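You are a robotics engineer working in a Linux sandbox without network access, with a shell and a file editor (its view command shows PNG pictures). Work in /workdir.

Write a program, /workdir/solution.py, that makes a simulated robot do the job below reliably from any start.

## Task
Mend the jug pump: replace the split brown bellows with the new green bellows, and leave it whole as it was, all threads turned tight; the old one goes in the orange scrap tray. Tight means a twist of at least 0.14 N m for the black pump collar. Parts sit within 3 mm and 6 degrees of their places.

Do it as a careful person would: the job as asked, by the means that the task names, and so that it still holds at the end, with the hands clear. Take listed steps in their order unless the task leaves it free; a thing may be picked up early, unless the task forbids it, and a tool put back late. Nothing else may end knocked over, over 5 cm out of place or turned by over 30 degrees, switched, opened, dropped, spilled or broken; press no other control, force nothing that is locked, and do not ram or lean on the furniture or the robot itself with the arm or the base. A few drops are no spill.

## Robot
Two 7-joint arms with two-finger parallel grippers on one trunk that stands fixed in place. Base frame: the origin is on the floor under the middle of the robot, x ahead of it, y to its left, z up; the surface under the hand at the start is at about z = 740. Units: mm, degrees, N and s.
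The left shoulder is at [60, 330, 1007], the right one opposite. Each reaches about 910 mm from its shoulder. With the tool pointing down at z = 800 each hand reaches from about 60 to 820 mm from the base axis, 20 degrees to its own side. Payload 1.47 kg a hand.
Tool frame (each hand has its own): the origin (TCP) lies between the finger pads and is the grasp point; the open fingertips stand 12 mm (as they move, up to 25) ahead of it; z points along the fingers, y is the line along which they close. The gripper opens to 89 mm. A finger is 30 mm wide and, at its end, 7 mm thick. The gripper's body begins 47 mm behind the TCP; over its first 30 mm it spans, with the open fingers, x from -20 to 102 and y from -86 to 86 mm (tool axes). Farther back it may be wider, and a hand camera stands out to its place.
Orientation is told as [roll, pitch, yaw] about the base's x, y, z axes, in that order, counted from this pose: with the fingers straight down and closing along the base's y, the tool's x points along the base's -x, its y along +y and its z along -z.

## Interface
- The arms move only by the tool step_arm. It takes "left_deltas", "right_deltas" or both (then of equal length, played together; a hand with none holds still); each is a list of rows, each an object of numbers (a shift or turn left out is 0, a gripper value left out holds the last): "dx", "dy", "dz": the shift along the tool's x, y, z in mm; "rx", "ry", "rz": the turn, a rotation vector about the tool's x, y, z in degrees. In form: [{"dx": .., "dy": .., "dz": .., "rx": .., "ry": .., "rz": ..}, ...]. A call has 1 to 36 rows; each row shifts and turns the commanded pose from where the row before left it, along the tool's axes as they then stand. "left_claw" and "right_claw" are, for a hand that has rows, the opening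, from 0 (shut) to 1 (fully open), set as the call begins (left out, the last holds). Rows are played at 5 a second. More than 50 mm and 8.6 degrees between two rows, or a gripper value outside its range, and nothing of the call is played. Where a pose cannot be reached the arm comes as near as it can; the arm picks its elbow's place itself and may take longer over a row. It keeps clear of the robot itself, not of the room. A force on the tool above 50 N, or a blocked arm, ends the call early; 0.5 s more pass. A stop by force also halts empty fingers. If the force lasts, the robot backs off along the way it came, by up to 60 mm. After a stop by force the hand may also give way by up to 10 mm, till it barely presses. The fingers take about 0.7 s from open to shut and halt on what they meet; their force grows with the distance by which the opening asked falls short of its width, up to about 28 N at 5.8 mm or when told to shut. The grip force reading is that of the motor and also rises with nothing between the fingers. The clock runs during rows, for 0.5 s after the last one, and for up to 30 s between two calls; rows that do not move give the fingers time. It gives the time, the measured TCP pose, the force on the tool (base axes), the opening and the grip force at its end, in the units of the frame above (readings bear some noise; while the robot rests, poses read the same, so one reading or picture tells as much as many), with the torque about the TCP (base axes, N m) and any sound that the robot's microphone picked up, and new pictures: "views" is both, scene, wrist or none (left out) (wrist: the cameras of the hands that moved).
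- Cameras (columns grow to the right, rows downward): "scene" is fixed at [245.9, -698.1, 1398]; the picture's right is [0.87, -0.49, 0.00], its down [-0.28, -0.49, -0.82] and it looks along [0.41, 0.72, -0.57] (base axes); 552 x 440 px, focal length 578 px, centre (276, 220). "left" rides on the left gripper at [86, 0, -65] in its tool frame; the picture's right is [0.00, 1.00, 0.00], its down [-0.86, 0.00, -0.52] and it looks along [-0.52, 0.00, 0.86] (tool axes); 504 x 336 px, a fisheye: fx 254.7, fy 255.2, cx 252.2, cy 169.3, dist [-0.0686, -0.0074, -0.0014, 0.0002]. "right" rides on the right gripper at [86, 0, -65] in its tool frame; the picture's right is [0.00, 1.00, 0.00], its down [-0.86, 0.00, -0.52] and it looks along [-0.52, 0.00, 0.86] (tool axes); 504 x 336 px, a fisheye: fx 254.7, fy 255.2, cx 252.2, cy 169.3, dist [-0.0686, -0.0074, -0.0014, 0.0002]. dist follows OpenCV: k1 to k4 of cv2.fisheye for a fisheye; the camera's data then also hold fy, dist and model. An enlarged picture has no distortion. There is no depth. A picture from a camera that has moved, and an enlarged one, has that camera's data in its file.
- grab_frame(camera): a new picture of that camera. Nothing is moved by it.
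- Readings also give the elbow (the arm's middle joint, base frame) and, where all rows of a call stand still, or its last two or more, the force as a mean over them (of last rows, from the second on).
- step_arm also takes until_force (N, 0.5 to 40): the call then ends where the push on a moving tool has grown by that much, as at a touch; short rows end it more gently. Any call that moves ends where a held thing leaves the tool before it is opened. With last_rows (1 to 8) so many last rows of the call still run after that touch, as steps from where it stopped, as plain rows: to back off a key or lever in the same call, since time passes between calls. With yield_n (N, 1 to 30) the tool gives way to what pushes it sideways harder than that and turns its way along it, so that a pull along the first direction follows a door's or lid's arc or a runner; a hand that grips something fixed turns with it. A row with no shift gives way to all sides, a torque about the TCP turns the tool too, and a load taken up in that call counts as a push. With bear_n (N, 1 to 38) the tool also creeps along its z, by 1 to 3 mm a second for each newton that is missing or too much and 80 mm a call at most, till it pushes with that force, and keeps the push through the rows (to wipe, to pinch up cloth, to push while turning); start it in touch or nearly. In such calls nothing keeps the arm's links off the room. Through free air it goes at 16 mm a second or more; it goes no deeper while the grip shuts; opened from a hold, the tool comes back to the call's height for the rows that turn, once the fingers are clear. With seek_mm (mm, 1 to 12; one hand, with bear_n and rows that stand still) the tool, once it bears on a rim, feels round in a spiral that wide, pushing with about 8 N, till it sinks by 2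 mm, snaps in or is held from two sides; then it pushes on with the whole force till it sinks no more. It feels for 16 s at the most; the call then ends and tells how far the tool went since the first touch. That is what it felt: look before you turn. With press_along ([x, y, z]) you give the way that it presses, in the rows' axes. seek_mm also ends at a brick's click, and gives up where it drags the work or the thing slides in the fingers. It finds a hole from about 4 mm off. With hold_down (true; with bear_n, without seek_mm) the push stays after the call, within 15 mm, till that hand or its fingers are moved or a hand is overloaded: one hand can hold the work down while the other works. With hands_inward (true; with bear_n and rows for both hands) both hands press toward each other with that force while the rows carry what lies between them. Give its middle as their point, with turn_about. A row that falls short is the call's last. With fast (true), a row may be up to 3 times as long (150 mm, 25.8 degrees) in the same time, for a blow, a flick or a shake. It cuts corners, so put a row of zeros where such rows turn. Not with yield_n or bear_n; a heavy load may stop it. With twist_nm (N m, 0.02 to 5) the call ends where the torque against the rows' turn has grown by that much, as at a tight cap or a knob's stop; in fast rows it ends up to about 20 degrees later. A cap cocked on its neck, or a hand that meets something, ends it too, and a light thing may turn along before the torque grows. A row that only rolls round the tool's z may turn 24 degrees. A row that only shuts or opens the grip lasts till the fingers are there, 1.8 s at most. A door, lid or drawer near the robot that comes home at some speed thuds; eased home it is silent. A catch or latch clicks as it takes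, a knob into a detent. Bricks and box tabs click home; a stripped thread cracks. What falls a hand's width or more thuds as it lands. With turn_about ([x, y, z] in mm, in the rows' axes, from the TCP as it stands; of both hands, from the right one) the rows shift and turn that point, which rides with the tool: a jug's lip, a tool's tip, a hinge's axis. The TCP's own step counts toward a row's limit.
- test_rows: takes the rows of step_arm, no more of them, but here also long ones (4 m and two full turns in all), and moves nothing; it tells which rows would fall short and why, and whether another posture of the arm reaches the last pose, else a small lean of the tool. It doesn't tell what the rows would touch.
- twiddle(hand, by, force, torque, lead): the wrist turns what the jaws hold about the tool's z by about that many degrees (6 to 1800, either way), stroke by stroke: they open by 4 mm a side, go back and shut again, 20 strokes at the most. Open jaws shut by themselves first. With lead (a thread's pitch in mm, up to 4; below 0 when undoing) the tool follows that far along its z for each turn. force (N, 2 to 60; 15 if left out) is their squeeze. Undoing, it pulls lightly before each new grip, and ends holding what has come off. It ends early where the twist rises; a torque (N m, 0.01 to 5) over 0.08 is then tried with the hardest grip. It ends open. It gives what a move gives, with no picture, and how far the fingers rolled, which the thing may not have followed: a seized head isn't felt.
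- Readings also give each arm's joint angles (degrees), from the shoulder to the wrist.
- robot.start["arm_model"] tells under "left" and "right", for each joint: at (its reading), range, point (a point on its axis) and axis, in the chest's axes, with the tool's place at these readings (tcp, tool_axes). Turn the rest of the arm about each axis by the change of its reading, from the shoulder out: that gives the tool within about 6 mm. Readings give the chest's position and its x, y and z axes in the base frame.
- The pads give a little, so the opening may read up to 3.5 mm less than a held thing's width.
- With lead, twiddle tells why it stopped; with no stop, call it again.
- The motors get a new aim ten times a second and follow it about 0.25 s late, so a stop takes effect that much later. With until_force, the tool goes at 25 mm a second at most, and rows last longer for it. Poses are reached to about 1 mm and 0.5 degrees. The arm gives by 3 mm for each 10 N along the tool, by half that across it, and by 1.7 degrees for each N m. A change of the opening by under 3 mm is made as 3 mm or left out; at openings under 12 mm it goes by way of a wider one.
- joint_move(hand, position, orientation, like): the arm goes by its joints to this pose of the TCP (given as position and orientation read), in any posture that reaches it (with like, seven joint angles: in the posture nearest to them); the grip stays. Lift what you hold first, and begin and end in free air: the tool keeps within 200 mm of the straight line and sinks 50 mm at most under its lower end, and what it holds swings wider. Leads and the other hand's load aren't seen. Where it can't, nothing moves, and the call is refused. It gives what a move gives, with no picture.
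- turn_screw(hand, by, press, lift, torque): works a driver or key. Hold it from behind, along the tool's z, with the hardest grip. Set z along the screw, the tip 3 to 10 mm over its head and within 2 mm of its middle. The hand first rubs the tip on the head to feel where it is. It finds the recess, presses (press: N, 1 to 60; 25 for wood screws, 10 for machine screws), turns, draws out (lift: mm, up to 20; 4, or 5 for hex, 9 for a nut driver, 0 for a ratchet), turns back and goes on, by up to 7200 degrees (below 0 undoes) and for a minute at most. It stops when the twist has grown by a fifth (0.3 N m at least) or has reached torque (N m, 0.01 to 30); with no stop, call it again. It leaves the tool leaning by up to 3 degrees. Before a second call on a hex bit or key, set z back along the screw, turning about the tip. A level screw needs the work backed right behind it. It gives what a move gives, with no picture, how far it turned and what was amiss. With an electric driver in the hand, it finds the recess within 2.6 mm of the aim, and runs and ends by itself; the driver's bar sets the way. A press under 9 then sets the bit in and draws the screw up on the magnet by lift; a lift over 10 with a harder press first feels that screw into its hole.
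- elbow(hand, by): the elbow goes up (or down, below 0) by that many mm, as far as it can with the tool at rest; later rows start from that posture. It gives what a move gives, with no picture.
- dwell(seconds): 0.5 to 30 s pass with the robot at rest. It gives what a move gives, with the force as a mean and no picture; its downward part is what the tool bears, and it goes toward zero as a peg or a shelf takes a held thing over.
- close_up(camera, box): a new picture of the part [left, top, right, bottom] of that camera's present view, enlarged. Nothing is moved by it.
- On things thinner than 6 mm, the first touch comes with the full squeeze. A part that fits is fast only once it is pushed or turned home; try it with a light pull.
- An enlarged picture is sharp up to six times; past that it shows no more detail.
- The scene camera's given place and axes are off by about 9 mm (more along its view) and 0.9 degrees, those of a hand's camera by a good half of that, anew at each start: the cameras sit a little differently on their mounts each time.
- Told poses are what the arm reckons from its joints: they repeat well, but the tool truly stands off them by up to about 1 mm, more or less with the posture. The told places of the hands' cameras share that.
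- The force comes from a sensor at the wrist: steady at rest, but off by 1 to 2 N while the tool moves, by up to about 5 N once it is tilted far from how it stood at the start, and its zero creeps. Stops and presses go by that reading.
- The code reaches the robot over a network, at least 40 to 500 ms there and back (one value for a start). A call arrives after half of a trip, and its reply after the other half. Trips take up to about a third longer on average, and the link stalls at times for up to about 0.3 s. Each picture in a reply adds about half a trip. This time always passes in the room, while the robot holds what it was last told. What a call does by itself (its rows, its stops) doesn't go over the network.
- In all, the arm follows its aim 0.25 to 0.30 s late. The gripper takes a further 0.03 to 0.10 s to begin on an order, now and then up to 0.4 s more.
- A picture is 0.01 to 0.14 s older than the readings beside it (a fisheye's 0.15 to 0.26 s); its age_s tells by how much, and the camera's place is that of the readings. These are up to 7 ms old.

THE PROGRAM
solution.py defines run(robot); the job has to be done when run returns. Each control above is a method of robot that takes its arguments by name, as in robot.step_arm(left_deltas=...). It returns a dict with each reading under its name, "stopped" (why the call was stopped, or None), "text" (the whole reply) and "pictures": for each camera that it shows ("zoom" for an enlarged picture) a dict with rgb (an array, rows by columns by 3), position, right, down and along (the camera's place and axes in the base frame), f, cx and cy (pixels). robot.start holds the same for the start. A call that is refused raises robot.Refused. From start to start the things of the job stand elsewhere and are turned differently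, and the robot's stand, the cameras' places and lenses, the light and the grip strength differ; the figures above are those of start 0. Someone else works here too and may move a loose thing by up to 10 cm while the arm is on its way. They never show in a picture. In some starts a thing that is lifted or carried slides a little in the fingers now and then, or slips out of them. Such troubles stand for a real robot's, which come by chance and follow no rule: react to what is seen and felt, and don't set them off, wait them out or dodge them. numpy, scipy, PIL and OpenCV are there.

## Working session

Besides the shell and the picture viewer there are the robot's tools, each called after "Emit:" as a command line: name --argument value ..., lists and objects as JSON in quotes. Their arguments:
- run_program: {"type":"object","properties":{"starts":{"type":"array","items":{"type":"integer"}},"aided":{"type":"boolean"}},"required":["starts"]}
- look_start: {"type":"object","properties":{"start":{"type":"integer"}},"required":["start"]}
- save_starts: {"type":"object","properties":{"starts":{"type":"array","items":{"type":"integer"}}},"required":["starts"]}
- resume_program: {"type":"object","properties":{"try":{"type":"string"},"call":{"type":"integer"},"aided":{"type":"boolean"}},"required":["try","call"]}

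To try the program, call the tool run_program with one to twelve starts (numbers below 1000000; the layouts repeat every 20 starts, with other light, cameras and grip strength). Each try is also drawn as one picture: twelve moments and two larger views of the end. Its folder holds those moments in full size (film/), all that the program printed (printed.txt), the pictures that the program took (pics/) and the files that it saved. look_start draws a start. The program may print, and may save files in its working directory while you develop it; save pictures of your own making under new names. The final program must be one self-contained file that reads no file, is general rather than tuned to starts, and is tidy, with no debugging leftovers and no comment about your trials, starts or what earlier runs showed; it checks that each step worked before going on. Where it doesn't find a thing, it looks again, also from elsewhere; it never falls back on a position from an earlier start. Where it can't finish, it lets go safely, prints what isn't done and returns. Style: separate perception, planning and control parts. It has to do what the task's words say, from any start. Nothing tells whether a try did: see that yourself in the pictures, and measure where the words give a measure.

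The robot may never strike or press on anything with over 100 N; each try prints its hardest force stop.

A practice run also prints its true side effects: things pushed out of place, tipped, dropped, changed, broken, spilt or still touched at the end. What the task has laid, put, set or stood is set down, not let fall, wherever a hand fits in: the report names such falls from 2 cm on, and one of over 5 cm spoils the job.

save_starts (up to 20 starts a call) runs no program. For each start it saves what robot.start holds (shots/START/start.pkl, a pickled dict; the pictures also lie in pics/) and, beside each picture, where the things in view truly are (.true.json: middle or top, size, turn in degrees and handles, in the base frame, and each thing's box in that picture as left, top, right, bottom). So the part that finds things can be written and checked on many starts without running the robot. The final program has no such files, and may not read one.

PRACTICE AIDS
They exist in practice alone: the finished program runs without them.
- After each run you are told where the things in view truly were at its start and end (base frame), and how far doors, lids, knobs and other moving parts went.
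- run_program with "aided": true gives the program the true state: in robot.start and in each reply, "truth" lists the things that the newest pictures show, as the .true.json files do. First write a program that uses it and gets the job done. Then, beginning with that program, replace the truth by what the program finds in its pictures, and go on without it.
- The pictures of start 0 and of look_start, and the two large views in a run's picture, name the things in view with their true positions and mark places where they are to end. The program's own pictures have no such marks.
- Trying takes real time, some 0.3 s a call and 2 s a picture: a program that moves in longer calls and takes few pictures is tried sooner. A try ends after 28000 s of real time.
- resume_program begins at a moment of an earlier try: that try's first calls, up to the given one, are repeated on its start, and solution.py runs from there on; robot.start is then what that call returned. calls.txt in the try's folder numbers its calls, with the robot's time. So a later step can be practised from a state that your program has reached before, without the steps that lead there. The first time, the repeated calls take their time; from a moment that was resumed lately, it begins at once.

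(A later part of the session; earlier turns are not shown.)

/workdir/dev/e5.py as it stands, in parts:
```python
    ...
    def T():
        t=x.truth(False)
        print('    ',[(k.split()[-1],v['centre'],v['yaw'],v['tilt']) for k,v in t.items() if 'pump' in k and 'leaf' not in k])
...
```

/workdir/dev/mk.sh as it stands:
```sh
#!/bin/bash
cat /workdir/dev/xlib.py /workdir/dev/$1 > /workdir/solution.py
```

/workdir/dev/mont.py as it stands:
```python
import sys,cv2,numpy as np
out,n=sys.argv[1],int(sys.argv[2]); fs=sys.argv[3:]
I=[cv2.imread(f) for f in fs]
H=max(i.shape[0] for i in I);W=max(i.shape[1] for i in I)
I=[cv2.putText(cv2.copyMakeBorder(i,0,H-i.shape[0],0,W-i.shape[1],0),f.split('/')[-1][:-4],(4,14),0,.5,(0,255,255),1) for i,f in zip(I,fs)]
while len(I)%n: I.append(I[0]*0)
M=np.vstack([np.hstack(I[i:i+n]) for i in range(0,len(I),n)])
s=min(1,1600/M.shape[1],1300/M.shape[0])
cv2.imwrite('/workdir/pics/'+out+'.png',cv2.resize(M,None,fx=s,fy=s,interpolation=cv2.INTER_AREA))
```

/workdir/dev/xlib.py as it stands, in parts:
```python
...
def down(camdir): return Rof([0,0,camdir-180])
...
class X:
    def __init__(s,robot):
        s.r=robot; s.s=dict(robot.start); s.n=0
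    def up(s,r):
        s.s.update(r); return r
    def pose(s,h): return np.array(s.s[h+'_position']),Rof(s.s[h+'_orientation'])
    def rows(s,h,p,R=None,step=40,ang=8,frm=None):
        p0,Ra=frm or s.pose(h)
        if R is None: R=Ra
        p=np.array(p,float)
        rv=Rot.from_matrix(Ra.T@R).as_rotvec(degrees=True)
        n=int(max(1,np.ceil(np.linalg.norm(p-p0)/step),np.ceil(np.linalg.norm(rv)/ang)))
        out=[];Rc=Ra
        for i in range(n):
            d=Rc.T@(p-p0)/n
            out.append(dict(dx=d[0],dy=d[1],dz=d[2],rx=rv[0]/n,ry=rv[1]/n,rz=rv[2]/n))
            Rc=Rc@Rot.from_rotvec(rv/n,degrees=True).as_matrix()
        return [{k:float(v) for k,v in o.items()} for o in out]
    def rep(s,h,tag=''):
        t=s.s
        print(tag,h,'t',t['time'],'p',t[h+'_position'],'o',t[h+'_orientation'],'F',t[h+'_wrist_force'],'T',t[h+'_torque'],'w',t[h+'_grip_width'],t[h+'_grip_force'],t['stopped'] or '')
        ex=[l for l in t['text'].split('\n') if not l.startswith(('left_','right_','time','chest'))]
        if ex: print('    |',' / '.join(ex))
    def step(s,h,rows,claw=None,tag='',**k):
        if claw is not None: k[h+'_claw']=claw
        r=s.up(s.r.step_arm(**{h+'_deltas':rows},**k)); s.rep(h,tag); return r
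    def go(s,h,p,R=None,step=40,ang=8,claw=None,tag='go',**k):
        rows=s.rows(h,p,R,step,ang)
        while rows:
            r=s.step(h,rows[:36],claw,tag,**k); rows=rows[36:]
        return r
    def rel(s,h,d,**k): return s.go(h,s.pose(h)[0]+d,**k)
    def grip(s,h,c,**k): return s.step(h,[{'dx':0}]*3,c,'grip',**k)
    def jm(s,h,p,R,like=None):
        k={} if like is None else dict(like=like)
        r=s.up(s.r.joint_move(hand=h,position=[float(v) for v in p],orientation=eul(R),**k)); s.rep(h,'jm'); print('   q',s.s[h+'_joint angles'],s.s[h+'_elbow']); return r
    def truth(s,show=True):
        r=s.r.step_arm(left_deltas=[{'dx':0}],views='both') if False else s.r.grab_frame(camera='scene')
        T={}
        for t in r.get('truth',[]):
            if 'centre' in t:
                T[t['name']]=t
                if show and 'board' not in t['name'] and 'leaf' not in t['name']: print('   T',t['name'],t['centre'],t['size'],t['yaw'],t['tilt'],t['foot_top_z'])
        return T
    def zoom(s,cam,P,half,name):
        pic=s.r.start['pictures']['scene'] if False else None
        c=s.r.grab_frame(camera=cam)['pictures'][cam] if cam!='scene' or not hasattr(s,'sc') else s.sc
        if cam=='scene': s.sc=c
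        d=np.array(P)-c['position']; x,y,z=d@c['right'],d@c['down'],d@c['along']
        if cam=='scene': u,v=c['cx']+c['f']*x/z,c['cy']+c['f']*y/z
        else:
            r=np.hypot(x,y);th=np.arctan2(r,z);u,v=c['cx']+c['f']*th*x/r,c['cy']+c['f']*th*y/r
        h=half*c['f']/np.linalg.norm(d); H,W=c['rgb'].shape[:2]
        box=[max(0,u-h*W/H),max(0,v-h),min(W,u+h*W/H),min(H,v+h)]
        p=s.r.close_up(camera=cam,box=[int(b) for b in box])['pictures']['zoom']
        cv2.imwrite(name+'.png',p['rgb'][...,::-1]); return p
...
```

```bash
cd /workdir/dev; python3 - <<'E'
s=open('xlib.py').read()
s=s.replace("s.r=robot; s.s=dict(robot.start); s.n=0","s.r=robot; s.s=dict(robot.start); s.n=0; s.cmd={h:s.pose(h) for h in ('left','right')}")
s=s.replace("p0,Ra=frm or s.pose(h)","p0,Ra=frm or s.cmd[h]")
s=s.replace("""        r=s.up(s.r.step_arm(**{h+'_deltas':rows},**k)); s.rep(h,tag); return r""","""        r=s.up(s.r.step_arm(**{h+'_deltas':rows},**k))
        p,R=s.cmd[h]
        for o in rows:
            p=p+R@[o.get(a,0) for a in ('dx','dy','dz')]; R=R@Rot.from_rotvec([o.get(a,0) for a in ('rx','ry','rz')],degrees=True).as_matrix()
        s.cmd[h]=(p,R)
        if r['stopped'] or 'bear_n' in k:
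            pm,Rm=s.pose(h); F=np.array(r[h+'_wrist_force']); Ft=Rm.T@F
            s.cmd[h]=(pm-Rm@(Ft*[.15,.15,.3]),Rm)
        s.rep(h,tag+' c%s'%s.cmd[h][0].round(1)); return r""")
s=s.replace("return s.go(h,s.pose(h)[0]+d,**k)","return s.go(h,s.cmd[h][0]+d,**k)")
s=s.replace("s.rep(h,'jm');","s.cmd[h]=(np.array(p,float),R); s.rep(h,'jm');")
s=s.replace("    def zoom(","""    def T(s,*keys):
        t=s.truth(False)
        print('    ',[(k.split()[-1][:4]+k[:2],v['centre'],v['yaw'],v['tilt']) for k,v in t.items() if any(q in k for q in keys)]); return t
    def snap(s,cam,name):
        c=s.r.grab_frame(camera=cam)['pictures'][cam]; cv2.imwrite(name+'.png',c['rgb'][...,::-1]); return c
    def zoom(""")
open('xlib.py','w').write(s)
E
cat > pr.sh <<'E'
cat $(ls -d /workdir/runs/* | tail -${1:-1} | head -1)/printed.txt | sed 's/\(right\|left\) joints allow[^]]*]//; s/ o \[[^]]*\]//; s/\.0\([],]\)/\1/g; s/, /,/g' | grep -v '^ *| *$' | cut -c1-240
E
grep -n -B1 -A1 ' 149\.' ../runs/008_start2/calls.txt
cat > e6.py <<'E'
def run(robot):
    x=X(robot); h='right'
    P=np.array([409.,-18,0]); C=np.array([340.,-130,0]); H=np.array([510.,-100,0])
    x.go(h,P+[0,0,875],down(0))
    x.go(h,P+[0,0,935],step=15)
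    x.snap('left','a1'); x.snap('right','a2'); x.zoom('scene',P+[0,0,900],70,'a3')
    x.go(h,C+[0,0,935],down(-60)); x.go(h,C+[0,0,790])
    x.go(h,C+[0,0,755],until_force=3,step=5)
    x.T('collar'); x.grip(h,.85); x.T('collar')
    x.go(h,C+[0,0,830]); x.snap('right','a4'); x.zoom('right',C+[0,0,760],40,'a5')
    x.go(h,C+[0,0,950]); x.go(h,P+[0,0,950],down(0)); x.go(h,P+[0,0,895],step=20)
    x.grip(h,0); x.go(h,P+[0,0,900],step=1); x.go(h,P+[0,0,910],step=2);x.go(h,P+[0,0,960],step=10)
    x.truth()
    x.snap('left','a6'); x.snap('right','a7'); x.zoom('scene',P+[0,0,900],70,'a8')
    x.go(h,H+[0,0,960],down(-60)); x.go(h,H+[0,0,800])
    x.go(h,H+[0,0,770],until_force=3,step=5)
    x.T('head'); x.grip(h,.8); x.T('head')
    x.go(h,H+[0,0,950]); x.go(h,P+[0,0,950],down(0)); x.zoom('right',P+[0,0,870],50,'a9')
    x.go(h,P+[0,0,890],step=20)
    x.grip(h,0); x.go(h,P+[0,0,895],step=1); x.go(h,P+[0,0,905],step=2);x.go(h,P+[0,0,950],step=10)
    x.truth()
    x.snap('left','b1'); x.zoom('right',P+[0,0,870],50,'b2'); x.zoom('scene',P+[0,0,900],70,'b3')
E
./mk.sh e6.py
```

```text
99-99 145.8 s step_arm
100:100 149.0 s step_arm
101:101 149.1 s grab_frame
102-102 150.5 s step_arm
```

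Emit:
resume_program --try "runs/008_start2" --call 100 --aided true

```text
start 2: the program ran to its end; ended at 199 s after 47 calls; force stops 0; side effects: pump body is still touched; pump worn is still touched; picture: runs/009_start2/film.png
truly, at the start (base frame, mm): white pump body middle [438.0, -17.0, 805.0], turned -88.0 degrees; new green bellows middle [475.0, 137.0, 780.0], turned -8.0 degrees; blue pump head middle [409.0, -18.0, 883.0], turned -88.0 degrees; black pump collar middle [409.0, -18.0, 861.0], turned -88.0 degrees; orange scrap tray top [420.0, -214.0, 752.0], turned -93.0 degrees; orange scrap tray middle [420.0, -214.0, 763.0], turned -93.0 degrees; teal drying board middle [399.0, -63.0, 744.0], turned -93.0 degrees; jug pump leaflet middle [713.0, -55.0, 873.0], turned -81.0 degrees
truly, at the end (base frame, mm): white pump body middle [438.0, -17.0, 806.0], turned -88.0 degrees; new green bellows middle [475.0, 137.0, 780.0], turned -8.0 degrees; blue pump head middle [510.0, -100.0, 768.0], turned -142.0 degrees; black pump collar middle [340.0, -129.0, 758.0], turned -95.0 degrees; split brown bellows middle [407.0, -18.0, 915.0], turned -86.0 degrees; orange scrap tray top [420.0, -214.0, 752.0], turned -93.0 degrees; teal drying board middle [399.0, -63.0, 744.0], turned -93.0 degrees; orange scrap tray middle [420.0, -214.0, 763.0], turned -93.0 degrees; jug pump leaflet middle [713.0, -55.0, 873.0], turned -81.0 degrees
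turn about the tool's z of: [130.0, -300.0] / stopped in row 7 (right hand): the force on the tool changed by as much as was asked; the commanded pose now lies on the row's line, as far along as the tool got
     [('headbl', [510.0, -100.0, 768.0], -142.0, 0)]
grip c[ 510.3 -100.7  780.1] right t 184.0 p [510.2, -100.6, 780.3] o [0.0, -0.3, 120.0] F [-0.2, 0.1, 0.1] T [-0.02, -0.05, 0.01] w 70.8 0.1 
    | right joints allow a turn about the tool's z of: [130.0, -300.0]
     [('headbl', [510.0, -100.0, 768.0], -142.0, 0)]
go c[ 510. -100.  950.] right t 186.0 p [509.2, -100.7, 949.5] o [0.0, -0.3, 120.0] F [-0.2, -0.2, -0.3] T [0.03, -0.05, 0.01] w 70.8 0.0 
    | right joints allow a turn about the tool's z of: [90.0, -260.0]
go c[409. -18. 950.] right t 188.3 p [408.2, -18.2, 950.5] o [-0.1, 0.1, 180.0] F [-0.1, -0.3, 0.0] T [0.04, -0.03, 0.01] w 70.8 0.1 
    | right joints allow a turn about the tool's z of: [130.0, -210.0]
go c[409. -18. 890.] right t 190.3 p [408.9, -17.6, 889.5] o [-0.1, 0.0, 179.8] F [-0.3, 0.0, -0.4] T [0.01, -0.06, 0.01] w 70.8 0.1 
    | right joints allow a turn about the tool's z of: [130.0, -220.0]
grip c[409. -18. 890.] right t 192.1 p [408.8, -17.6, 889.7] o [-0.2, 0.1, 179.8] F [-0.2, -0.2, -0.2] T [0.04, -0.05, 0.0] w 38.0 27.5 
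    | right joints allow a turn about the tool's z of: [130.0, -220.0]
go c[409. -18. 895.] right t 193.8 p [408.4, -17.9, 894.7] o [-0.2, 0.1, 179.8] F [-0.5, -0.1, -0.4] T [0.02, -0.09, 0.0] w 38.0 28.5 
    | right joints allow a turn about the tool's z of: [130.0, -220.0]
go c[409. -18. 905.] right t 195.4 p [408.4, -17.8, 904.5] o [-0.1, 0.1, 179.8] F [-0.4, -0.2, -0.6] T [0.02, -0.08, 0.01] w 38.0 27.8 
    | right joints allow a turn about the tool's z of: [130.0, -220.0]
go c[409. -18. 950.] right t 197.1 p [408.4, -18.2, 950.6] o [-0.1, 0.1, 179.8] F [-0.6, -0.1, -0.3] T [0.02, -0.12, 0.0] w 38.0 27.9 
    | right joints allow a turn about the tool's z of: [130.0, -210.0]
   T white pump body [438.0, -17.0, 806.0] [68.0, 126.0, 115.0] -88.0 0 [748.0, 863.0]
   T new green bellows [475.0, 137.0, 780.0] [38.0, 38.0, 64.0] -8.0 0 [748.0, 812.0]
   T blue pump head [510.0, -100.0, 768.0] [49.0, 49.0, 40.0] -142.0 0 [748.0, 788.0]
   T black pump collar [340.0, -129.0, 758.0] [58.0, 58.0, 20.0] -95.0 0 [748.0, 768.0]
   T split brown bellows [407.0, -18.0, 916.0] [38.0, 38.0, 64.0] -86.0 0 [884.0, 948.0]
   T orange scrap tray [420.0, -214.0, 763.0] [100.0, 120.0, 30.0] -93.0 0 [748.0, 778.0]
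```

```bash
cd /workdir; dev/pr.sh | head -32;  R=$(ls -d runs/* | tail -1); python3 dev/mont.py a 4 $R/[ab]?.png 2>&1 | tail -1
```

```text
go c[409. -18. 875.] right t 150.9 p [409,-18,875.5] F [-0.2,-0.3,0] T [0.04,-0.03,0] w 57.1 27.6 
go c[409. -18. 935.] right t 152.4 p [409.2,-17.7,935.8] F [-0.4,-0.2,-0.2] T [0.05,-0.09,0] w 57.1 27.2 
go c[ 340. -130.  935.] right t 155.8 p [339.8,-129.6,935.2] F [-0.3,-0.4,-0.5] T [0.06,-0.06,0] w 56.7 26.1 
go c[ 340. -130.  790.] right t 157.3 p [340.1,-129.4,791.2] F [-0.3,-0.1,0] T [0.03,-0.08,0] w 56.7 26.4 
go c[ 339.7 -129.5  769.5] right t 159.2 p [339.6,-129.6,769.9] F [-0.8,-0.7,1.3] T [0.01,-0.04,0.01] w 56.7 27.0 stopped in row 6 (right hand): the force on the tool changed by as much as was asked; the commanded pose now lies on the row's
    |  / stopped in row 6 (right hand): the force on the tool changed by as much as was asked; the commanded pose now lies on the row's line,as far along as the tool got
     [('collbl',[340,-129,775],-97,1)]
grip c[ 339.7 -129.5  769.5] right t 160.9 p [339.9,-129.3,769.9] F [-0.3,-0.1,0.2] T [0.02,-0.06,0.01] w 76.0 0.1 
     [('collbl',[340,-129,758],-95,0)]
go c[ 340. -130.  830.] right t 162.3 p [339.8,-130.1,830.6] F [0.1,0.2,0.3] T [-0.04,0.01,0] w 76.0 0.1 
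go c[ 340. -130.  950.] right t 164.4 p [340.1,-131.4,950.2] F [-0.1,0,0.4] T [0,-0.03,0] w 76.0 0.0 
go c[409. -18. 950.] right t 166.7 p [409.9,-18.4,951.3] F [-0.3,0.2,0] T [-0.02,-0.07,0.01] w 76.0 0.1 
go c[409. -18. 895.] right t 168.0 p [409.3,-18.5,895] F [-0.5,0.1,-0.2] T [-0.02,-0.08,0.01] w 76.0 0.1 
grip c[409. -18. 895.] right t 169.7 p [409.4,-18.6,895.4] F [-0.4,0.2,-0.1] T [-0.04,-0.07,0.01] w 44.7 27.8 
go c[409. -18. 900.] right t 171.6 p [409,-18.6,900.7] F [0,-0.4,-0.5] T [0.06,-0.02,0] w 44.7 27.8 
go c[409. -18. 910.] right t 173.3 p [409.6,-18.8,910.6] F [-0.2,0,-0.6] T [0,-0.05,0.01] w 44.7 27.6 
go c[409. -18. 960.] right t 175.1 p [409.3,-19.7,960.7] F [-0.5,0.1,-0.3] T [-0.02,-0.08,0] w 44.7 28.0 
   T white pump body [438,-17,806] [68,126,115] -88.0 0 [748,863]
   T new green bellows [475,137,780] [38,38,64] -8.0 0 [748,812]
   T blue pump head [408,-19,948] [49,49,40] -86.0 0 [928,968]
   T black pump collar [340,-129,758] [58,58,20] -95.0 0 [748,768]
   T split brown bellows [408,-18,855] [38,38,64] -87.0 0 [823,887]
   T orange scrap tray [420,-214,763] [100,120,30] -93.0 0 [748,778]
go c[ 510. -100.  960.] right t 178.4 p [510.3,-101.6,959.9] F [-0.4,0.2,0.2] T [-0.04,-0.07,0.01] w 44.7 27.0 
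go c[ 510. -100.  800.] right t 180.2 p [510.2,-100.2,800.6] F [-0.4,0,0] T [0,-0.08,0] w 44.7 27.4 
go c[ 510.3 -100.7  780.1] right t 182.2 p [510.2,-100.7,780.3] F [-0.6,-0.1,0.8] T [-0.04,-0.05,0.01] w 44.7 27.1 stopped in row 7 (right hand): the force on the tool changed by as much as was asked; the commanded pose now lies on the row'
    |  / stopped in row 7 (right hand): the force on the tool changed by as much as was asked; the commanded pose now lies on the row's line,as far along as the tool got
     [('headbl',[510,-100,768],-142,0)]
grip c[ 510.3 -100.7  780.1] right t 184.0 p [510.2,-100.6,780.3] F [-0.2,0.1,0.1] T [-0.02,-0.05,0.01] w 70.8 0.1 
     [('headbl',[510,-100,768],-142,0)]
go c[ 510. -100.  950.] right t 186.0 p [509.2,-100.7,949.5] F [-0.2,-0.2,-0.3] T [0.03,-0.05,0.01] w 70.8 0.0 
go c[409. -18. 950.] right t 188.3 p [408.2,-18.2,950.5] F [-0.1,-0.3,0] T [0.04,-0.03,0.01] w 70.8 0.1 
```

View /workdir/pics/a.png

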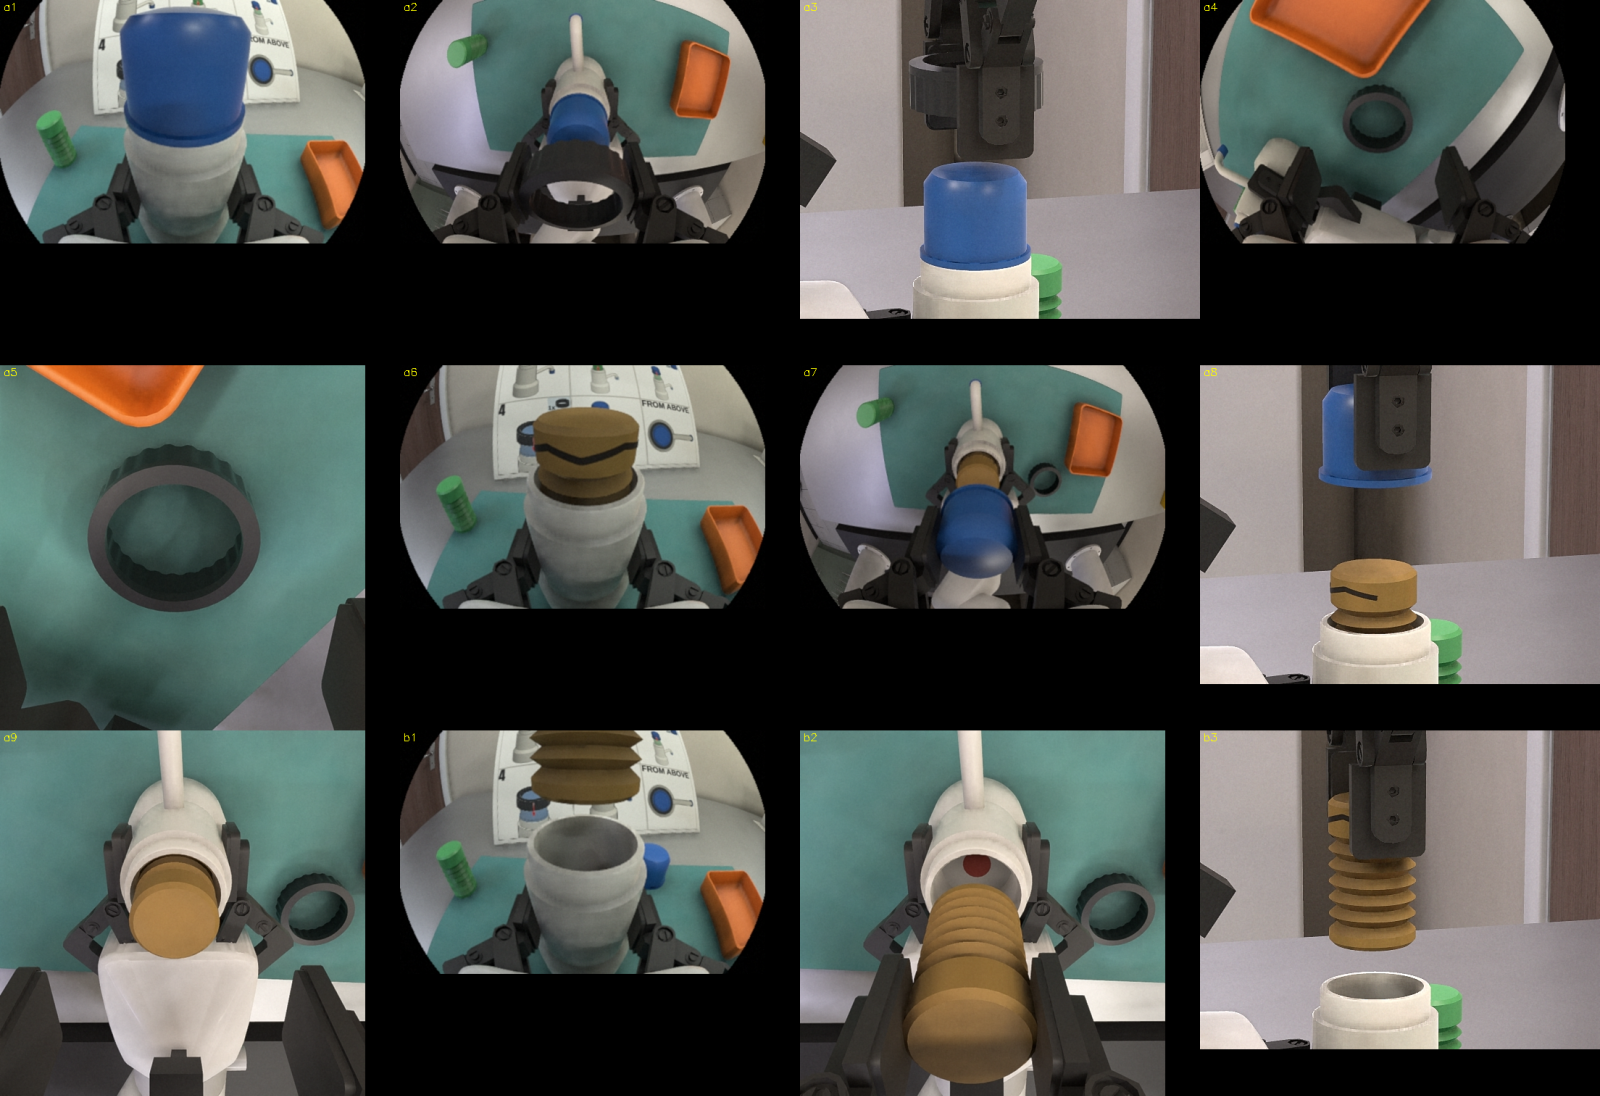

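```bash
cd /workdir
cd dev; cat > e7.py <<'E'
def run(robot):
    x=X(robot); h='right'
    P=np.array([409.,-18,0]); C=np.array([340.,-129.3,0]); H=np.array([510.,-100,0]); G=np.array([475.,137,0]); Tr=np.array([420.,-214,0])
    x.go(h,Tr+[0,0,960],down(-30)); x.go(h,Tr+[0,0,835]); x.go(h,Tr+[0,0,810],until_force=3,step=3); x.grip(h,.7); x.go(h,Tr+[0,0,980])
    x.go(h,G+[0,0,980],down(0)); x.go(h,G+[0,0,860]); x.zoom(h,G+[0,0,780],60,'a1'); x.go(h,G+[0,0,816]); x.grip(h,0); x.go(h,G+[0,0,960])
    x.go(h,P+[0,0,960]); x.T('green'); x.go(h,P+[0,0,940]); x.go(h,P+[0,0,885],until_force=3,step=3);x.T('green'); x.grip(h,.7); x.go(h,P+[0,0,980]); x.T('green')
    x.go(h,H+[0,0,980],down(-60)); x.go(h,H+[0,0,782]); x.grip(h,0); x.go(h,H+[0,0,970]); x.go(h,P+[2,0,970],down(0)); x.T('head')
    x.go(h,P+[2,0,928]); x.go(h,P+[2,0,890],until_force=3,step=3);x.T('head','green'); x.grip(h,.85); x.go(h,P+[0,0,980]); x.T('head','green')
    x.go(h,C+[0,0,980],down(-60)); x.go(h,C+[0,0,772]); x.grip(h,0); x.go(h,C+[0,0,970]); x.go(h,P+[0,0,970],down(45)); x.T('collar')
    x.go(h,P+[0,0,935]); x.go(h,P+[0,0,870],until_force=3,step=3);x.T('head','collar')
    z=x.cmd[h][0][2]
    for k in range(12):
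        z-=.75
        r=x.go(h,P+[0,0,z-.5],down(-45),tag='turn',twist_nm=.08,ang=8 if k<7 else 3)
        x.T('collar','body')
        if r['stopped']: break
        x.grip(h,.8); x.go(h,P+[0,0,z],down(45),tag='back'); x.grip(h,0)
    for i in range(12):
        r=x.step(h,[{'rz':1.5}],tag='fine'); x.T('collar','body')
E
./mk.sh e7.py; tail -1 ../runs/009_start2/calls.txt
```

```text
147 198.5 s close_up
```

Emit:
resume_program --try "runs/009_start2" --call 147 --aided true

```text
start 2: the program ran to its end; ended at 332 s after 92 calls; force stops 0; side effects: pump body is still touched; pump collar is still touched; picture: runs/010_start2/film.png
truly, at the start (base frame, mm): white pump body middle [438.0, -17.0, 805.0], turned -88.0 degrees; new green bellows middle [475.0, 137.0, 780.0], turned -8.0 degrees; blue pump head middle [409.0, -18.0, 883.0], turned -88.0 degrees; black pump collar middle [409.0, -18.0, 861.0], turned -88.0 degrees; orange scrap tray top [420.0, -214.0, 752.0], turned -93.0 degrees; orange scrap tray middle [420.0, -214.0, 763.0], turned -93.0 degrees; teal drying board middle [399.0, -63.0, 744.0], turned -93.0 degrees; jug pump leaflet middle [713.0, -55.0, 873.0], turned -81.0 degrees
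truly, at the end (base frame, mm): white pump body middle [437.0, -17.0, 805.0], turned -88.0 degrees; new green bellows middle [408.0, -18.0, 855.0], turned -19.0 degrees; blue pump head middle [408.0, -18.0, 883.0], turned -82.0 degrees; black pump collar middle [408.0, -18.0, 863.0], turned -116.0 degrees; split brown bellows middle [420.0, -213.0, 784.0], turned -111.0 degrees; orange scrap tray top [421.0, -214.0, 752.0], turned -93.0 degrees; teal drying board middle [400.0, -63.0, 744.0], turned -93.0 degrees; orange scrap tray middle [421.0, -214.0, 763.0], turned -93.0 degrees; jug pump leaflet middle [713.0, -55.0, 873.0], turned -81.0 degrees
 -18.0, 863.0], -104.0, 0)]
fine c[408.6 -18.2 867.8] right t 323.2 p [408.6, -18.3, 867.6] o [0.0, -0.2, -162.1] F [-0.3, 0.1, -0.1] T [-0.01, -0.07, 0.05] w 56.7 27.6 
    | right joints allow a turn about the tool's z of: [150.0, -200.0]
     [('bodywh', [437.0, -17.0, 805.0], -88.0, 0), ('collbl', [408.0, -18.0, 863.0], -106.0, 0)]
fine c[408.6 -18.2 867.8] right t 324.4 p [408.6, -18.3, 867.6] o [0.0, -0.2, -163.6] F [0.0, 0.2, -0.3] T [-0.01, -0.03, 0.04] w 56.7 27.3 
    | right joints allow a turn about the tool's z of: [150.0, -200.0]
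     [('bodywh', [437.0, -17.0, 805.0], -88.0, 0), ('collbl', [408.0, -18.0, 863.0], -107.0, 0)]
fine c[408.6 -18.2 867.8] right t 325.6 p [408.6, -18.3, 867.6] o [0.0, -0.2, -165.1] F [-0.5, 0.2, 0.2] T [-0.03, -0.09, 0.04] w 56.7 27.5 
    | right joints allow a turn about the tool's z of: [150.0, -210.0]
     [('bodywh', [437.0, -17.0, 805.0], -88.0, 0), ('collbl', [408.0, -18.0, 863.0], -109.0, 0)]
fine c[408.6 -18.2 867.8] right t 326.8 p [408.6, -18.3, 867.6] o [0.0, -0.2, -166.6] F [-0.3, -0.4, 0.3] T [0.08, -0.07, 0.04] w 56.7 28.4 
    | right joints allow a turn about the tool's z of: [140.0, -210.0]
     [('bodywh', [437.0, -17.0, 805.0], -88.0, 0), ('collbl', [408.0, -18.0, 863.0], -110.0, 0)]
fine c[408.6 -18.2 867.8] right t 328.0 p [408.6, -18.3, 867.6] o [0.0, -0.2, -168.1] F [-0.3, -0.2, 0.0] T [0.03, -0.07, 0.04] w 56.7 27.6 
    | right joints allow a turn about the tool's z of: [140.0, -210.0]
     [('bodywh', [437.0, -17.0, 806.0], -88.0, 0), ('collbl', [408.0, -18.0, 863.0], -112.0, 0)]
fine c[408.6 -18.2 867.8] right t 329.1 p [408.6, -18.4, 867.6] o [0.0, -0.2, -169.6] F [-0.4, 0.1, -0.1] T [0.0, -0.08, 0.05] w 56.7 27.8 
    | right joints allow a turn about the tool's z of: [140.0, -210.0]
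     [('bodywh', [437.0, -17.0, 805.0], -88.0, 0), ('collbl', [408.0, -18.0, 863.0], -114.0, 0)]
fine c[408.6 -18.2 867.8] right t 330.3 p [408.6, -18.4, 867.6] o [0.0, -0.2, -171.2] F [-0.5, -0.2, 0.3] T [0.03, -0.08, 0.04] w 56.7 27.2 
    | right joints allow a turn about the tool's z of: [140.0, -210.0]
     [('bodywh', [437.0, -17.0, 805.0], -88.0, 0), ('collbl', [408.0, -18.0, 863.0], -115.0, 0)]
fine c[408.6 -18.2 867.8] right t 331.5 p [408.6, -18.4, 867.6] o [0.0, -0.2, -172.4] F [-0.3, -0.6, 0.1] T [0.09, -0.08, 0.04] w 56.7 28.0 
    | right joints allow a turn about the tool's z of: [140.0, -210.0]
     [('bodywh', [437.0, -17.0, 805.0], -88.0, 0), ('collbl', [408.0, -18.0, 863.0], -116.0, 0)]
```

```bash
cd /workdir; dev/pr.sh | grep -e '\[(' -e stopped -e ^turn -e ^fine | grep -v '|' | sed 's/ right t [0-9.]*//; s/stopped in.*: /STOP /' | cut -c1-125
```

```text
go c[ 420.4 -213.5  818.6] p [420.4,-213.6,818.8] F [-0.2,-0.4,0.7] T [0.03,-0.05,0] w 37.6 27.7 STOP the force on the tool c
     [('bellne',[409,-18,924],-8,0)]
go c[409.7 -18.4 891.9] p [409.6,-18.5,892] F [-0.8,-0.7,0.5] T [0.09,-0.09,0.01] w 37.6 28.3 STOP the force on the tool chan
     [('bellne',[410,-18,855],-8,0)]
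     [('bellne',[410,-18,855],-8,0)]
     [('headbl',[411,-18,956],-86,0)]
go c[410.8 -18.  897.1] p [410.7,-18,897.1] F [-0.6,-0.1,0] T [0.03,-0.11,0.01] w 44.7 27.8 STOP the force on the tool change
     [('bellne',[410,-18,855],-13,0),('headbl',[411,-18,883],-86,0)]
     [('bellne',[410,-18,855],-13,0),('headbl',[411,-18,883],-86,0)]
     [('collbl',[409,-19,963],11,0)]
go c[408.5 -18.3 873.8] p [408.5,-18.3,874] F [-0.3,-0.1,0.8] T [0,-0.01,0.01] w 56.7 26.3 STOP the force on the tool changed
     [('headbl',[409,-18,883],-87,0),('collbl',[408,-18,867],11,0)]
turn c[409.  -18.  872.5] p [408.5,-18.5,873.1] F [-0.2,-0.1,0.3] T [0.01,-0.06,0.03] w 56.7 27.0 
     [('bodywh',[437,-17,805],-88,0),('collbl',[408,-18,866],-79,0)]
turn c[409.  -18.  871.8] p [408.4,-18.4,871.7] F [-0.5,-0.1,0.1] T [0.03,-0.04,0.03] w 56.7 28.0 
     [('bodywh',[437,-17,806],-88,0),('collbl',[408,-18,865],-169,0)]
turn c[409. -18. 871.] p [408.3,-18.5,871.1] F [-0.3,-0.3,2.5] T [-0.01,0.03,0.02] w 56.7 28.0 
     [('bodywh',[437,-17,805],-88,0),('collbl',[408,-18,865],101,0)]
turn c[409.  -18.  870.3] p [408.6,-18.6,869.4] F [-1.9,0.2,0] T [0.05,-0.04,0.03] w 56.7 27.7 
     [('bodywh',[437,-17,806],-88,0),('collbl',[409,-18,864],11,0)]
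turn c[409.  -18.  869.5] p [408.5,-18.4,868.7] F [-1.1,-0.4,2.9] T [-0.02,-0.05,0.04] w 56.7 27.6 
     [('bodywh',[437,-17,805],-88,0),('collbl',[408,-18,863],-79,0)]
turn c[408.6 -18.2 867.8] p [408.5,-18.3,867.7] F [-0.4,-0.5,-0.4] T [0.09,-0.07,-0.02] w 56.7 27.9 STOP the torque grew by t
     [('bodywh',[437,-17,805],-87,0),('collbl',[408,-18,863],-99,0)]
fine c[408.6 -18.2 867.8] p [408.6,-18.2,867.7] F [-0.5,0.1,-0.2] T [-0.01,-0.09,0.07] w 56.7 28.0 
     [('bodywh',[437,-17,805],-88,0),('collbl',[408,-18,863],-100,0)]
fine c[408.6 -18.2 867.8] p [408.6,-18.3,867.7] F [-0.2,-0.3,0.1] T [0.05,-0.05,0.05] w 56.7 28.1 
     [('bodywh',[437,-17,805],-88,0),('collbl',[408,-18,863],-102,0)]
fine c[408.6 -18.2 867.8] p [408.6,-18.3,867.7] F [-0.3,-0.2,-0.1] T [0.04,-0.05,0.04] w 56.7 27.9 
     [('bodywh',[437,-17,805],-88,0),('collbl',[408,-18,863],-103,0)]
fine c[408.6 -18.2 867.8] p [408.6,-18.3,867.7] F [-0.2,-0.2,0.2] T [0.04,-0.06,0.05] w 56.7 28.1 
     [('bodywh',[437,-17,805],-88,0),('collbl',[408,-18,863],-104,0)]
fine c[408.6 -18.2 867.8] p [408.6,-18.3,867.6] F [-0.3,0.1,-0.1] T [-0.01,-0.07,0.05] w 56.7 27.6 
     [('bodywh',[437,-17,805],-88,0),('collbl',[408,-18,863],-106,0)]
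fine c[408.6 -18.2 867.8] p [408.6,-18.3,867.6] F [0,0.2,-0.3] T [-0.01,-0.03,0.04] w 56.7 27.3 
     [('bodywh',[437,-17,805],-88,0),('collbl',[408,-18,863],-107,0)]
fine c[408.6 -18.2 867.8] p [408.6,-18.3,867.6] F [-0.5,0.2,0.2] T [-0.03,-0.09,0.04] w 56.7 27.5 
     [('bodywh',[437,-17,805],-88,0),('collbl',[408,-18,863],-109,0)]
fine c[408.6 -18.2 867.8] p [408.6,-18.3,867.6] F [-0.3,-0.4,0.3] T [0.08,-0.07,0.04] w 56.7 28.4 
     [('bodywh',[437,-17,805],-88,0),('collbl',[408,-18,863],-110,0)]
fine c[408.6 -18.2 867.8] p [408.6,-18.3,867.6] F [-0.3,-0.2,0] T [0.03,-0.07,0.04] w 56.7 27.6 
     [('bodywh',[437,-17,806],-88,0),('collbl',[408,-18,863],-112,0)]
fine c[408.6 -18.2 867.8] p [408.6,-18.4,867.6] F [-0.4,0.1,-0.1] T [0,-0.08,0.05] w 56.7 27.8 
     [('bodywh',[437,-17,805],-88,0),('collbl',[408,-18,863],-114,0)]
fine c[408.6 -18.2 867.8] p [408.6,-18.4,867.6] F [-0.5,-0.2,0.3] T [0.03,-0.08,0.04] w 56.7 27.2 
     [('bodywh',[437,-17,805],-88,0),('collbl',[408,-18,863],-115,0)]
fine c[408.6 -18.2 867.8] p [408.6,-18.4,867.6] F [-0.3,-0.6,0.1] T [0.09,-0.08,0.04] w 56.7 28.0 
     [('bodywh',[437,-17,805],-88,0),('collbl',[408,-18,863],-116,0)]
```

```bash
cd /workdir; ls runs; tail -1 runs/010_start2/calls.txt; cd dev; cat > e8.py <<'E'
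def run(robot):
    x=X(robot); h='right'
    P=np.array([408.5,-18.3,0]); z=867.6
    def show(tag,r):
        t=x.truth(False); print('>>',tag,r['right_torque'][2],r['left_torque'][2],r['right_wrist_force'],round(r['right_orientation'][2],1),t['black pump collar']['yaw'],t['black pump collar']['centre'][2],t['white pump body']['yaw'],(r['stopped'] or '')[:40], 'crack' in r['text'])
    for k in range(6):
        x.grip(h,.8); x.go(h,P+[0,0,z],down(45),tag='back'); x.grip(h,0)
        z-=.75
        r=x.go(h,P+[0,0,z],down(-45),tag='turn',twist_nm=.15,ang=4)
        show('turn',r)
        if r['stopped']: break
    x.grip(h,.8); x.go(h,P+[0,0,z],down(45),tag='back'); x.grip(h,0)
    for i in range(22):
        r=x.step(h,[{'rz':3}],tag='fine'); show('fine',r)
E
./mk.sh e8.py
```

```text
002_start2
003_start2
004_start2
005_start2
006_start2
007_start2
008_start2
009_start2
010_start2
239 331.7 s grab_frame
```

Emit:
resume_program --try "runs/010_start2" --call 239 --aided true

```text
start 2: the program ran to its end; ended at 388 s after 57 calls; force stops 0; side effects: pump body is still touched; pump collar is still touched; picture: runs/011_start2/film.png
truly, at the start (base frame, mm): white pump body middle [438.0, -17.0, 805.0], turned -88.0 degrees; new green bellows middle [475.0, 137.0, 780.0], turned -8.0 degrees; blue pump head middle [409.0, -18.0, 883.0], turned -88.0 degrees; black pump collar middle [409.0, -18.0, 861.0], turned -88.0 degrees; orange scrap tray top [420.0, -214.0, 752.0], turned -93.0 degrees; orange scrap tray middle [420.0, -214.0, 763.0], turned -93.0 degrees; teal drying board middle [399.0, -63.0, 744.0], turned -93.0 degrees; jug pump leaflet middle [713.0, -55.0, 873.0], turned -81.0 degrees
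truly, at the end (base frame, mm): white pump body middle [434.0, -25.0, 806.0], turned -103.0 degrees; new green bellows middle [406.0, -18.0, 855.0], turned -24.0 degrees; blue pump head middle [405.0, -18.0, 883.0], turned -111.0 degrees; black pump collar middle [405.0, -18.0, 861.0], turned -5.0 degrees; split brown bellows middle [420.0, -213.0, 784.0], turned -111.0 degrees; orange scrap tray top [421.0, -214.0, 752.0], turned -93.0 degrees; teal drying board middle [400.0, -63.0, 744.0], turned -93.0 degrees; orange scrap tray middle [421.0, -214.0, 763.0], turned -93.0 degrees; jug pump leaflet middle [713.0, -55.0, 873.0], turned -81.0 degrees
fine c[408.5 -18.3 866.1] right t 377.9 p [407.9, -18.7, 866.1] o [0.1, -0.1, -174.9] F [-1.3, -1.2, 0.1] T [0.05, -0.1, 1.08] w 56.7 25.8 
    | right joints allow a turn about the tool's z of: [130.0, -220.0]
>> fine 1.08 -1.41 [-1.3, -1.2, 0.1] -174.9 -5.0 861.0 -103.0  False
fine c[408.5 -18.3 866.1] right t 379.1 p [408.7, -18.6, 866.2] o [0.0, 0.0, -178.4] F [1.3, -0.9, -0.4] T [0.09, -0.08, 0.94] w 57.5 27.1 
    | right joints allow a turn about the tool's z of: [130.0, -220.0]
>> fine 0.94 -1.3 [1.3, -0.9, -0.4] -178.4 -5.0 861.0 -103.0  False
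fine c[408.5 -18.3 866.1] right t 380.2 p [408.1, -18.8, 866.0] o [0.1, 0.0, 178.8] F [-0.1, -1.2, 0.7] T [0.02, -0.07, 0.88] w 57.5 27.8 
    | right joints allow a turn about the tool's z of: [130.0, -220.0]
>> fine 0.88 -1.15 [-0.1, -1.2, 0.7] 178.8 -5.0 861.0 -103.0  False
fine c[408.5 -18.3 866.1] right t 381.4 p [408.3, -18.8, 866.0] o [0.0, 0.0, 175.5] F [-0.2, -0.8, 0.0] T [-0.02, -0.09, 0.8] w 58.0 27.6 
    | right joints allow a turn about the tool's z of: [120.0, -230.0]
>> fine 0.8 -1.06 [-0.2, -0.8, 0.0] 175.5 -5.0 861.0 -103.0  False
fine c[408.5 -18.3 866.1] right t 382.6 p [408.6, -18.7, 866.0] o [0.1, 0.0, 172.2] F [0.3, -2.0, 0.6] T [-0.06, 0.02, 0.68] w 57.5 27.6 
    | right joints allow a turn about the tool's z of: [120.0, -230.0]
>> fine 0.68 -1.0 [0.3, -2.0, 0.6] 172.2 -5.0 861.0 -103.0  False
fine c[408.5 -18.3 866.1] right t 383.7 p [408.7, -18.9, 866.0] o [0.2, 0.0, 169.3] F [0.0, -1.9, -0.1] T [0.08, -0.05, 0.6] w 57.5 27.0 
    | right joints allow a turn about the tool's z of: [120.0, -230.0]
>> fine 0.6 -0.9 [0.0, -1.9, -0.1] 169.3 -4.0 861.0 -103.0  False
fine c[408.5 -18.3 866.1] right t 384.9 p [409.0, -19.0, 866.3] o [0.2, -0.1, 166.1] F [-0.6, -2.7, 1.0] T [-0.09, -0.06, 0.49] w 57.1 26.2 
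    | right joints allow a turn about the tool's z of: [120.0, -240.0]
>> fine 0.49 -0.78 [-0.6, -2.7, 1.0] 166.1 -4.0 861.0 -102.0  False
fine c[408.5 -18.3 866.1] right t 386.1 p [408.5, -19.1, 866.3] o [0.3, 0.0, 163.8] F [0.1, -3.2, 0.3] T [-0.05, -0.02, 0.91] w 56.7 26.1 
    | right joints allow a turn about the tool's z of: [110.0, -240.0]
>> fine 0.91 -1.25 [0.1, -3.2, 0.3] 163.8 -5.0 861.0 -103.0  False
fine c[408.5 -18.3 866.1] right t 387.3 p [409.3, -19.5, 866.5] o [0.0, 0.0, 160.9] F [2.2, -2.6, -0.3] T [-0.02, -0.06, 0.97] w 57.1 26.1 
    | right joints allow a turn about the tool's z of: [110.0, -240.0]
>> fine 0.97 -1.34 [2.2, -2.6, -0.3] 160.9 -5.0 861.0 -103.0  False
```

```bash
cd /workdir; dev/pr.sh | grep '>>'
```

```text
>> turn 0.03 -0.36 [-0.7,-2.2,0] 135.0 83.0 862.0 -87.0  False
>> turn -0.02 -0.33 [-0.3,0,0] 167.6 25.0 861.0 -88.0 stopped in row 16 (right hand): the torq False
>> fine 0.19 -0.53 [-0.4,-0.1,0] -137.7 22.0 861.0 -88.0  False
>> fine 0.21 -0.5 [-0.4,-0.1,-0.1] -140.2 19.0 861.0 -88.0  False
>> fine 0.24 -0.6 [-0.5,-0.4,0] -143.3 16.0 861.0 -88.0  False
>> fine 0.25 -0.58 [-0.5,-0.3,-0.2] -146.2 13.0 861.0 -88.0  False
>> fine 0.23 -0.57 [-0.2,-0.2,-0.1] -149.5 10.0 861.0 -88.0  False
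>> fine 0.7 -1.06 [0.2,-0.8,-0.2] -151.4 9.0 861.0 -89.0  False
>> fine 0.51 -0.84 [0.5,-0.4,-0.5] -155.0 10.0 861.0 -89.0  False
>> fine 0.51 -0.86 [0,-0.9,0.2] -158.1 9.0 861.0 -89.0  False
>> fine 0.97 -1.28 [0.5,-1.1,-0.3] -160.2 9.0 861.0 -90.0  False
>> fine 0.96 -1.26 [-1.6,-1.3,0.1] -163.3 6.0 861.0 -92.0  False
>> fine 0.97 -1.27 [-1.2,1,-0.2] -166.2 3.0 861.0 -95.0  False
>> fine 0.77 -1.05 [-2.1,0.7,0] -169.6 0.0 861.0 -98.0  False
>> fine 0.83 -1.21 [-0.7,-0.1,-0.2] -172.4 -3.0 861.0 -101.0  False
>> fine 1.08 -1.41 [-1.3,-1.2,0.1] -174.9 -5.0 861.0 -103.0  False
>> fine 0.94 -1.3 [1.3,-0.9,-0.4] -178.4 -5.0 861.0 -103.0  False
>> fine 0.88 -1.15 [-0.1,-1.2,0.7] 178.8 -5.0 861.0 -103.0  False
>> fine 0.8 -1.06 [-0.2,-0.8,0] 175.5 -5.0 861.0 -103.0  False
>> fine 0.68 -1.0 [0.3,-2,0.6] 172.2 -5.0 861.0 -103.0  False
>> fine 0.6 -0.9 [0,-1.9,-0.1] 169.3 -4.0 861.0 -103.0  False
>> fine 0.49 -0.78 [-0.6,-2.7,1] 166.1 -4.0 861.0 -102.0  False
>> fine 0.91 -1.25 [0.1,-3.2,0.3] 163.8 -5.0 861.0 -103.0  False
>> fine 0.97 -1.34 [2.2,-2.6,-0.3] 160.9 -5.0 861.0 -103.0  False
```

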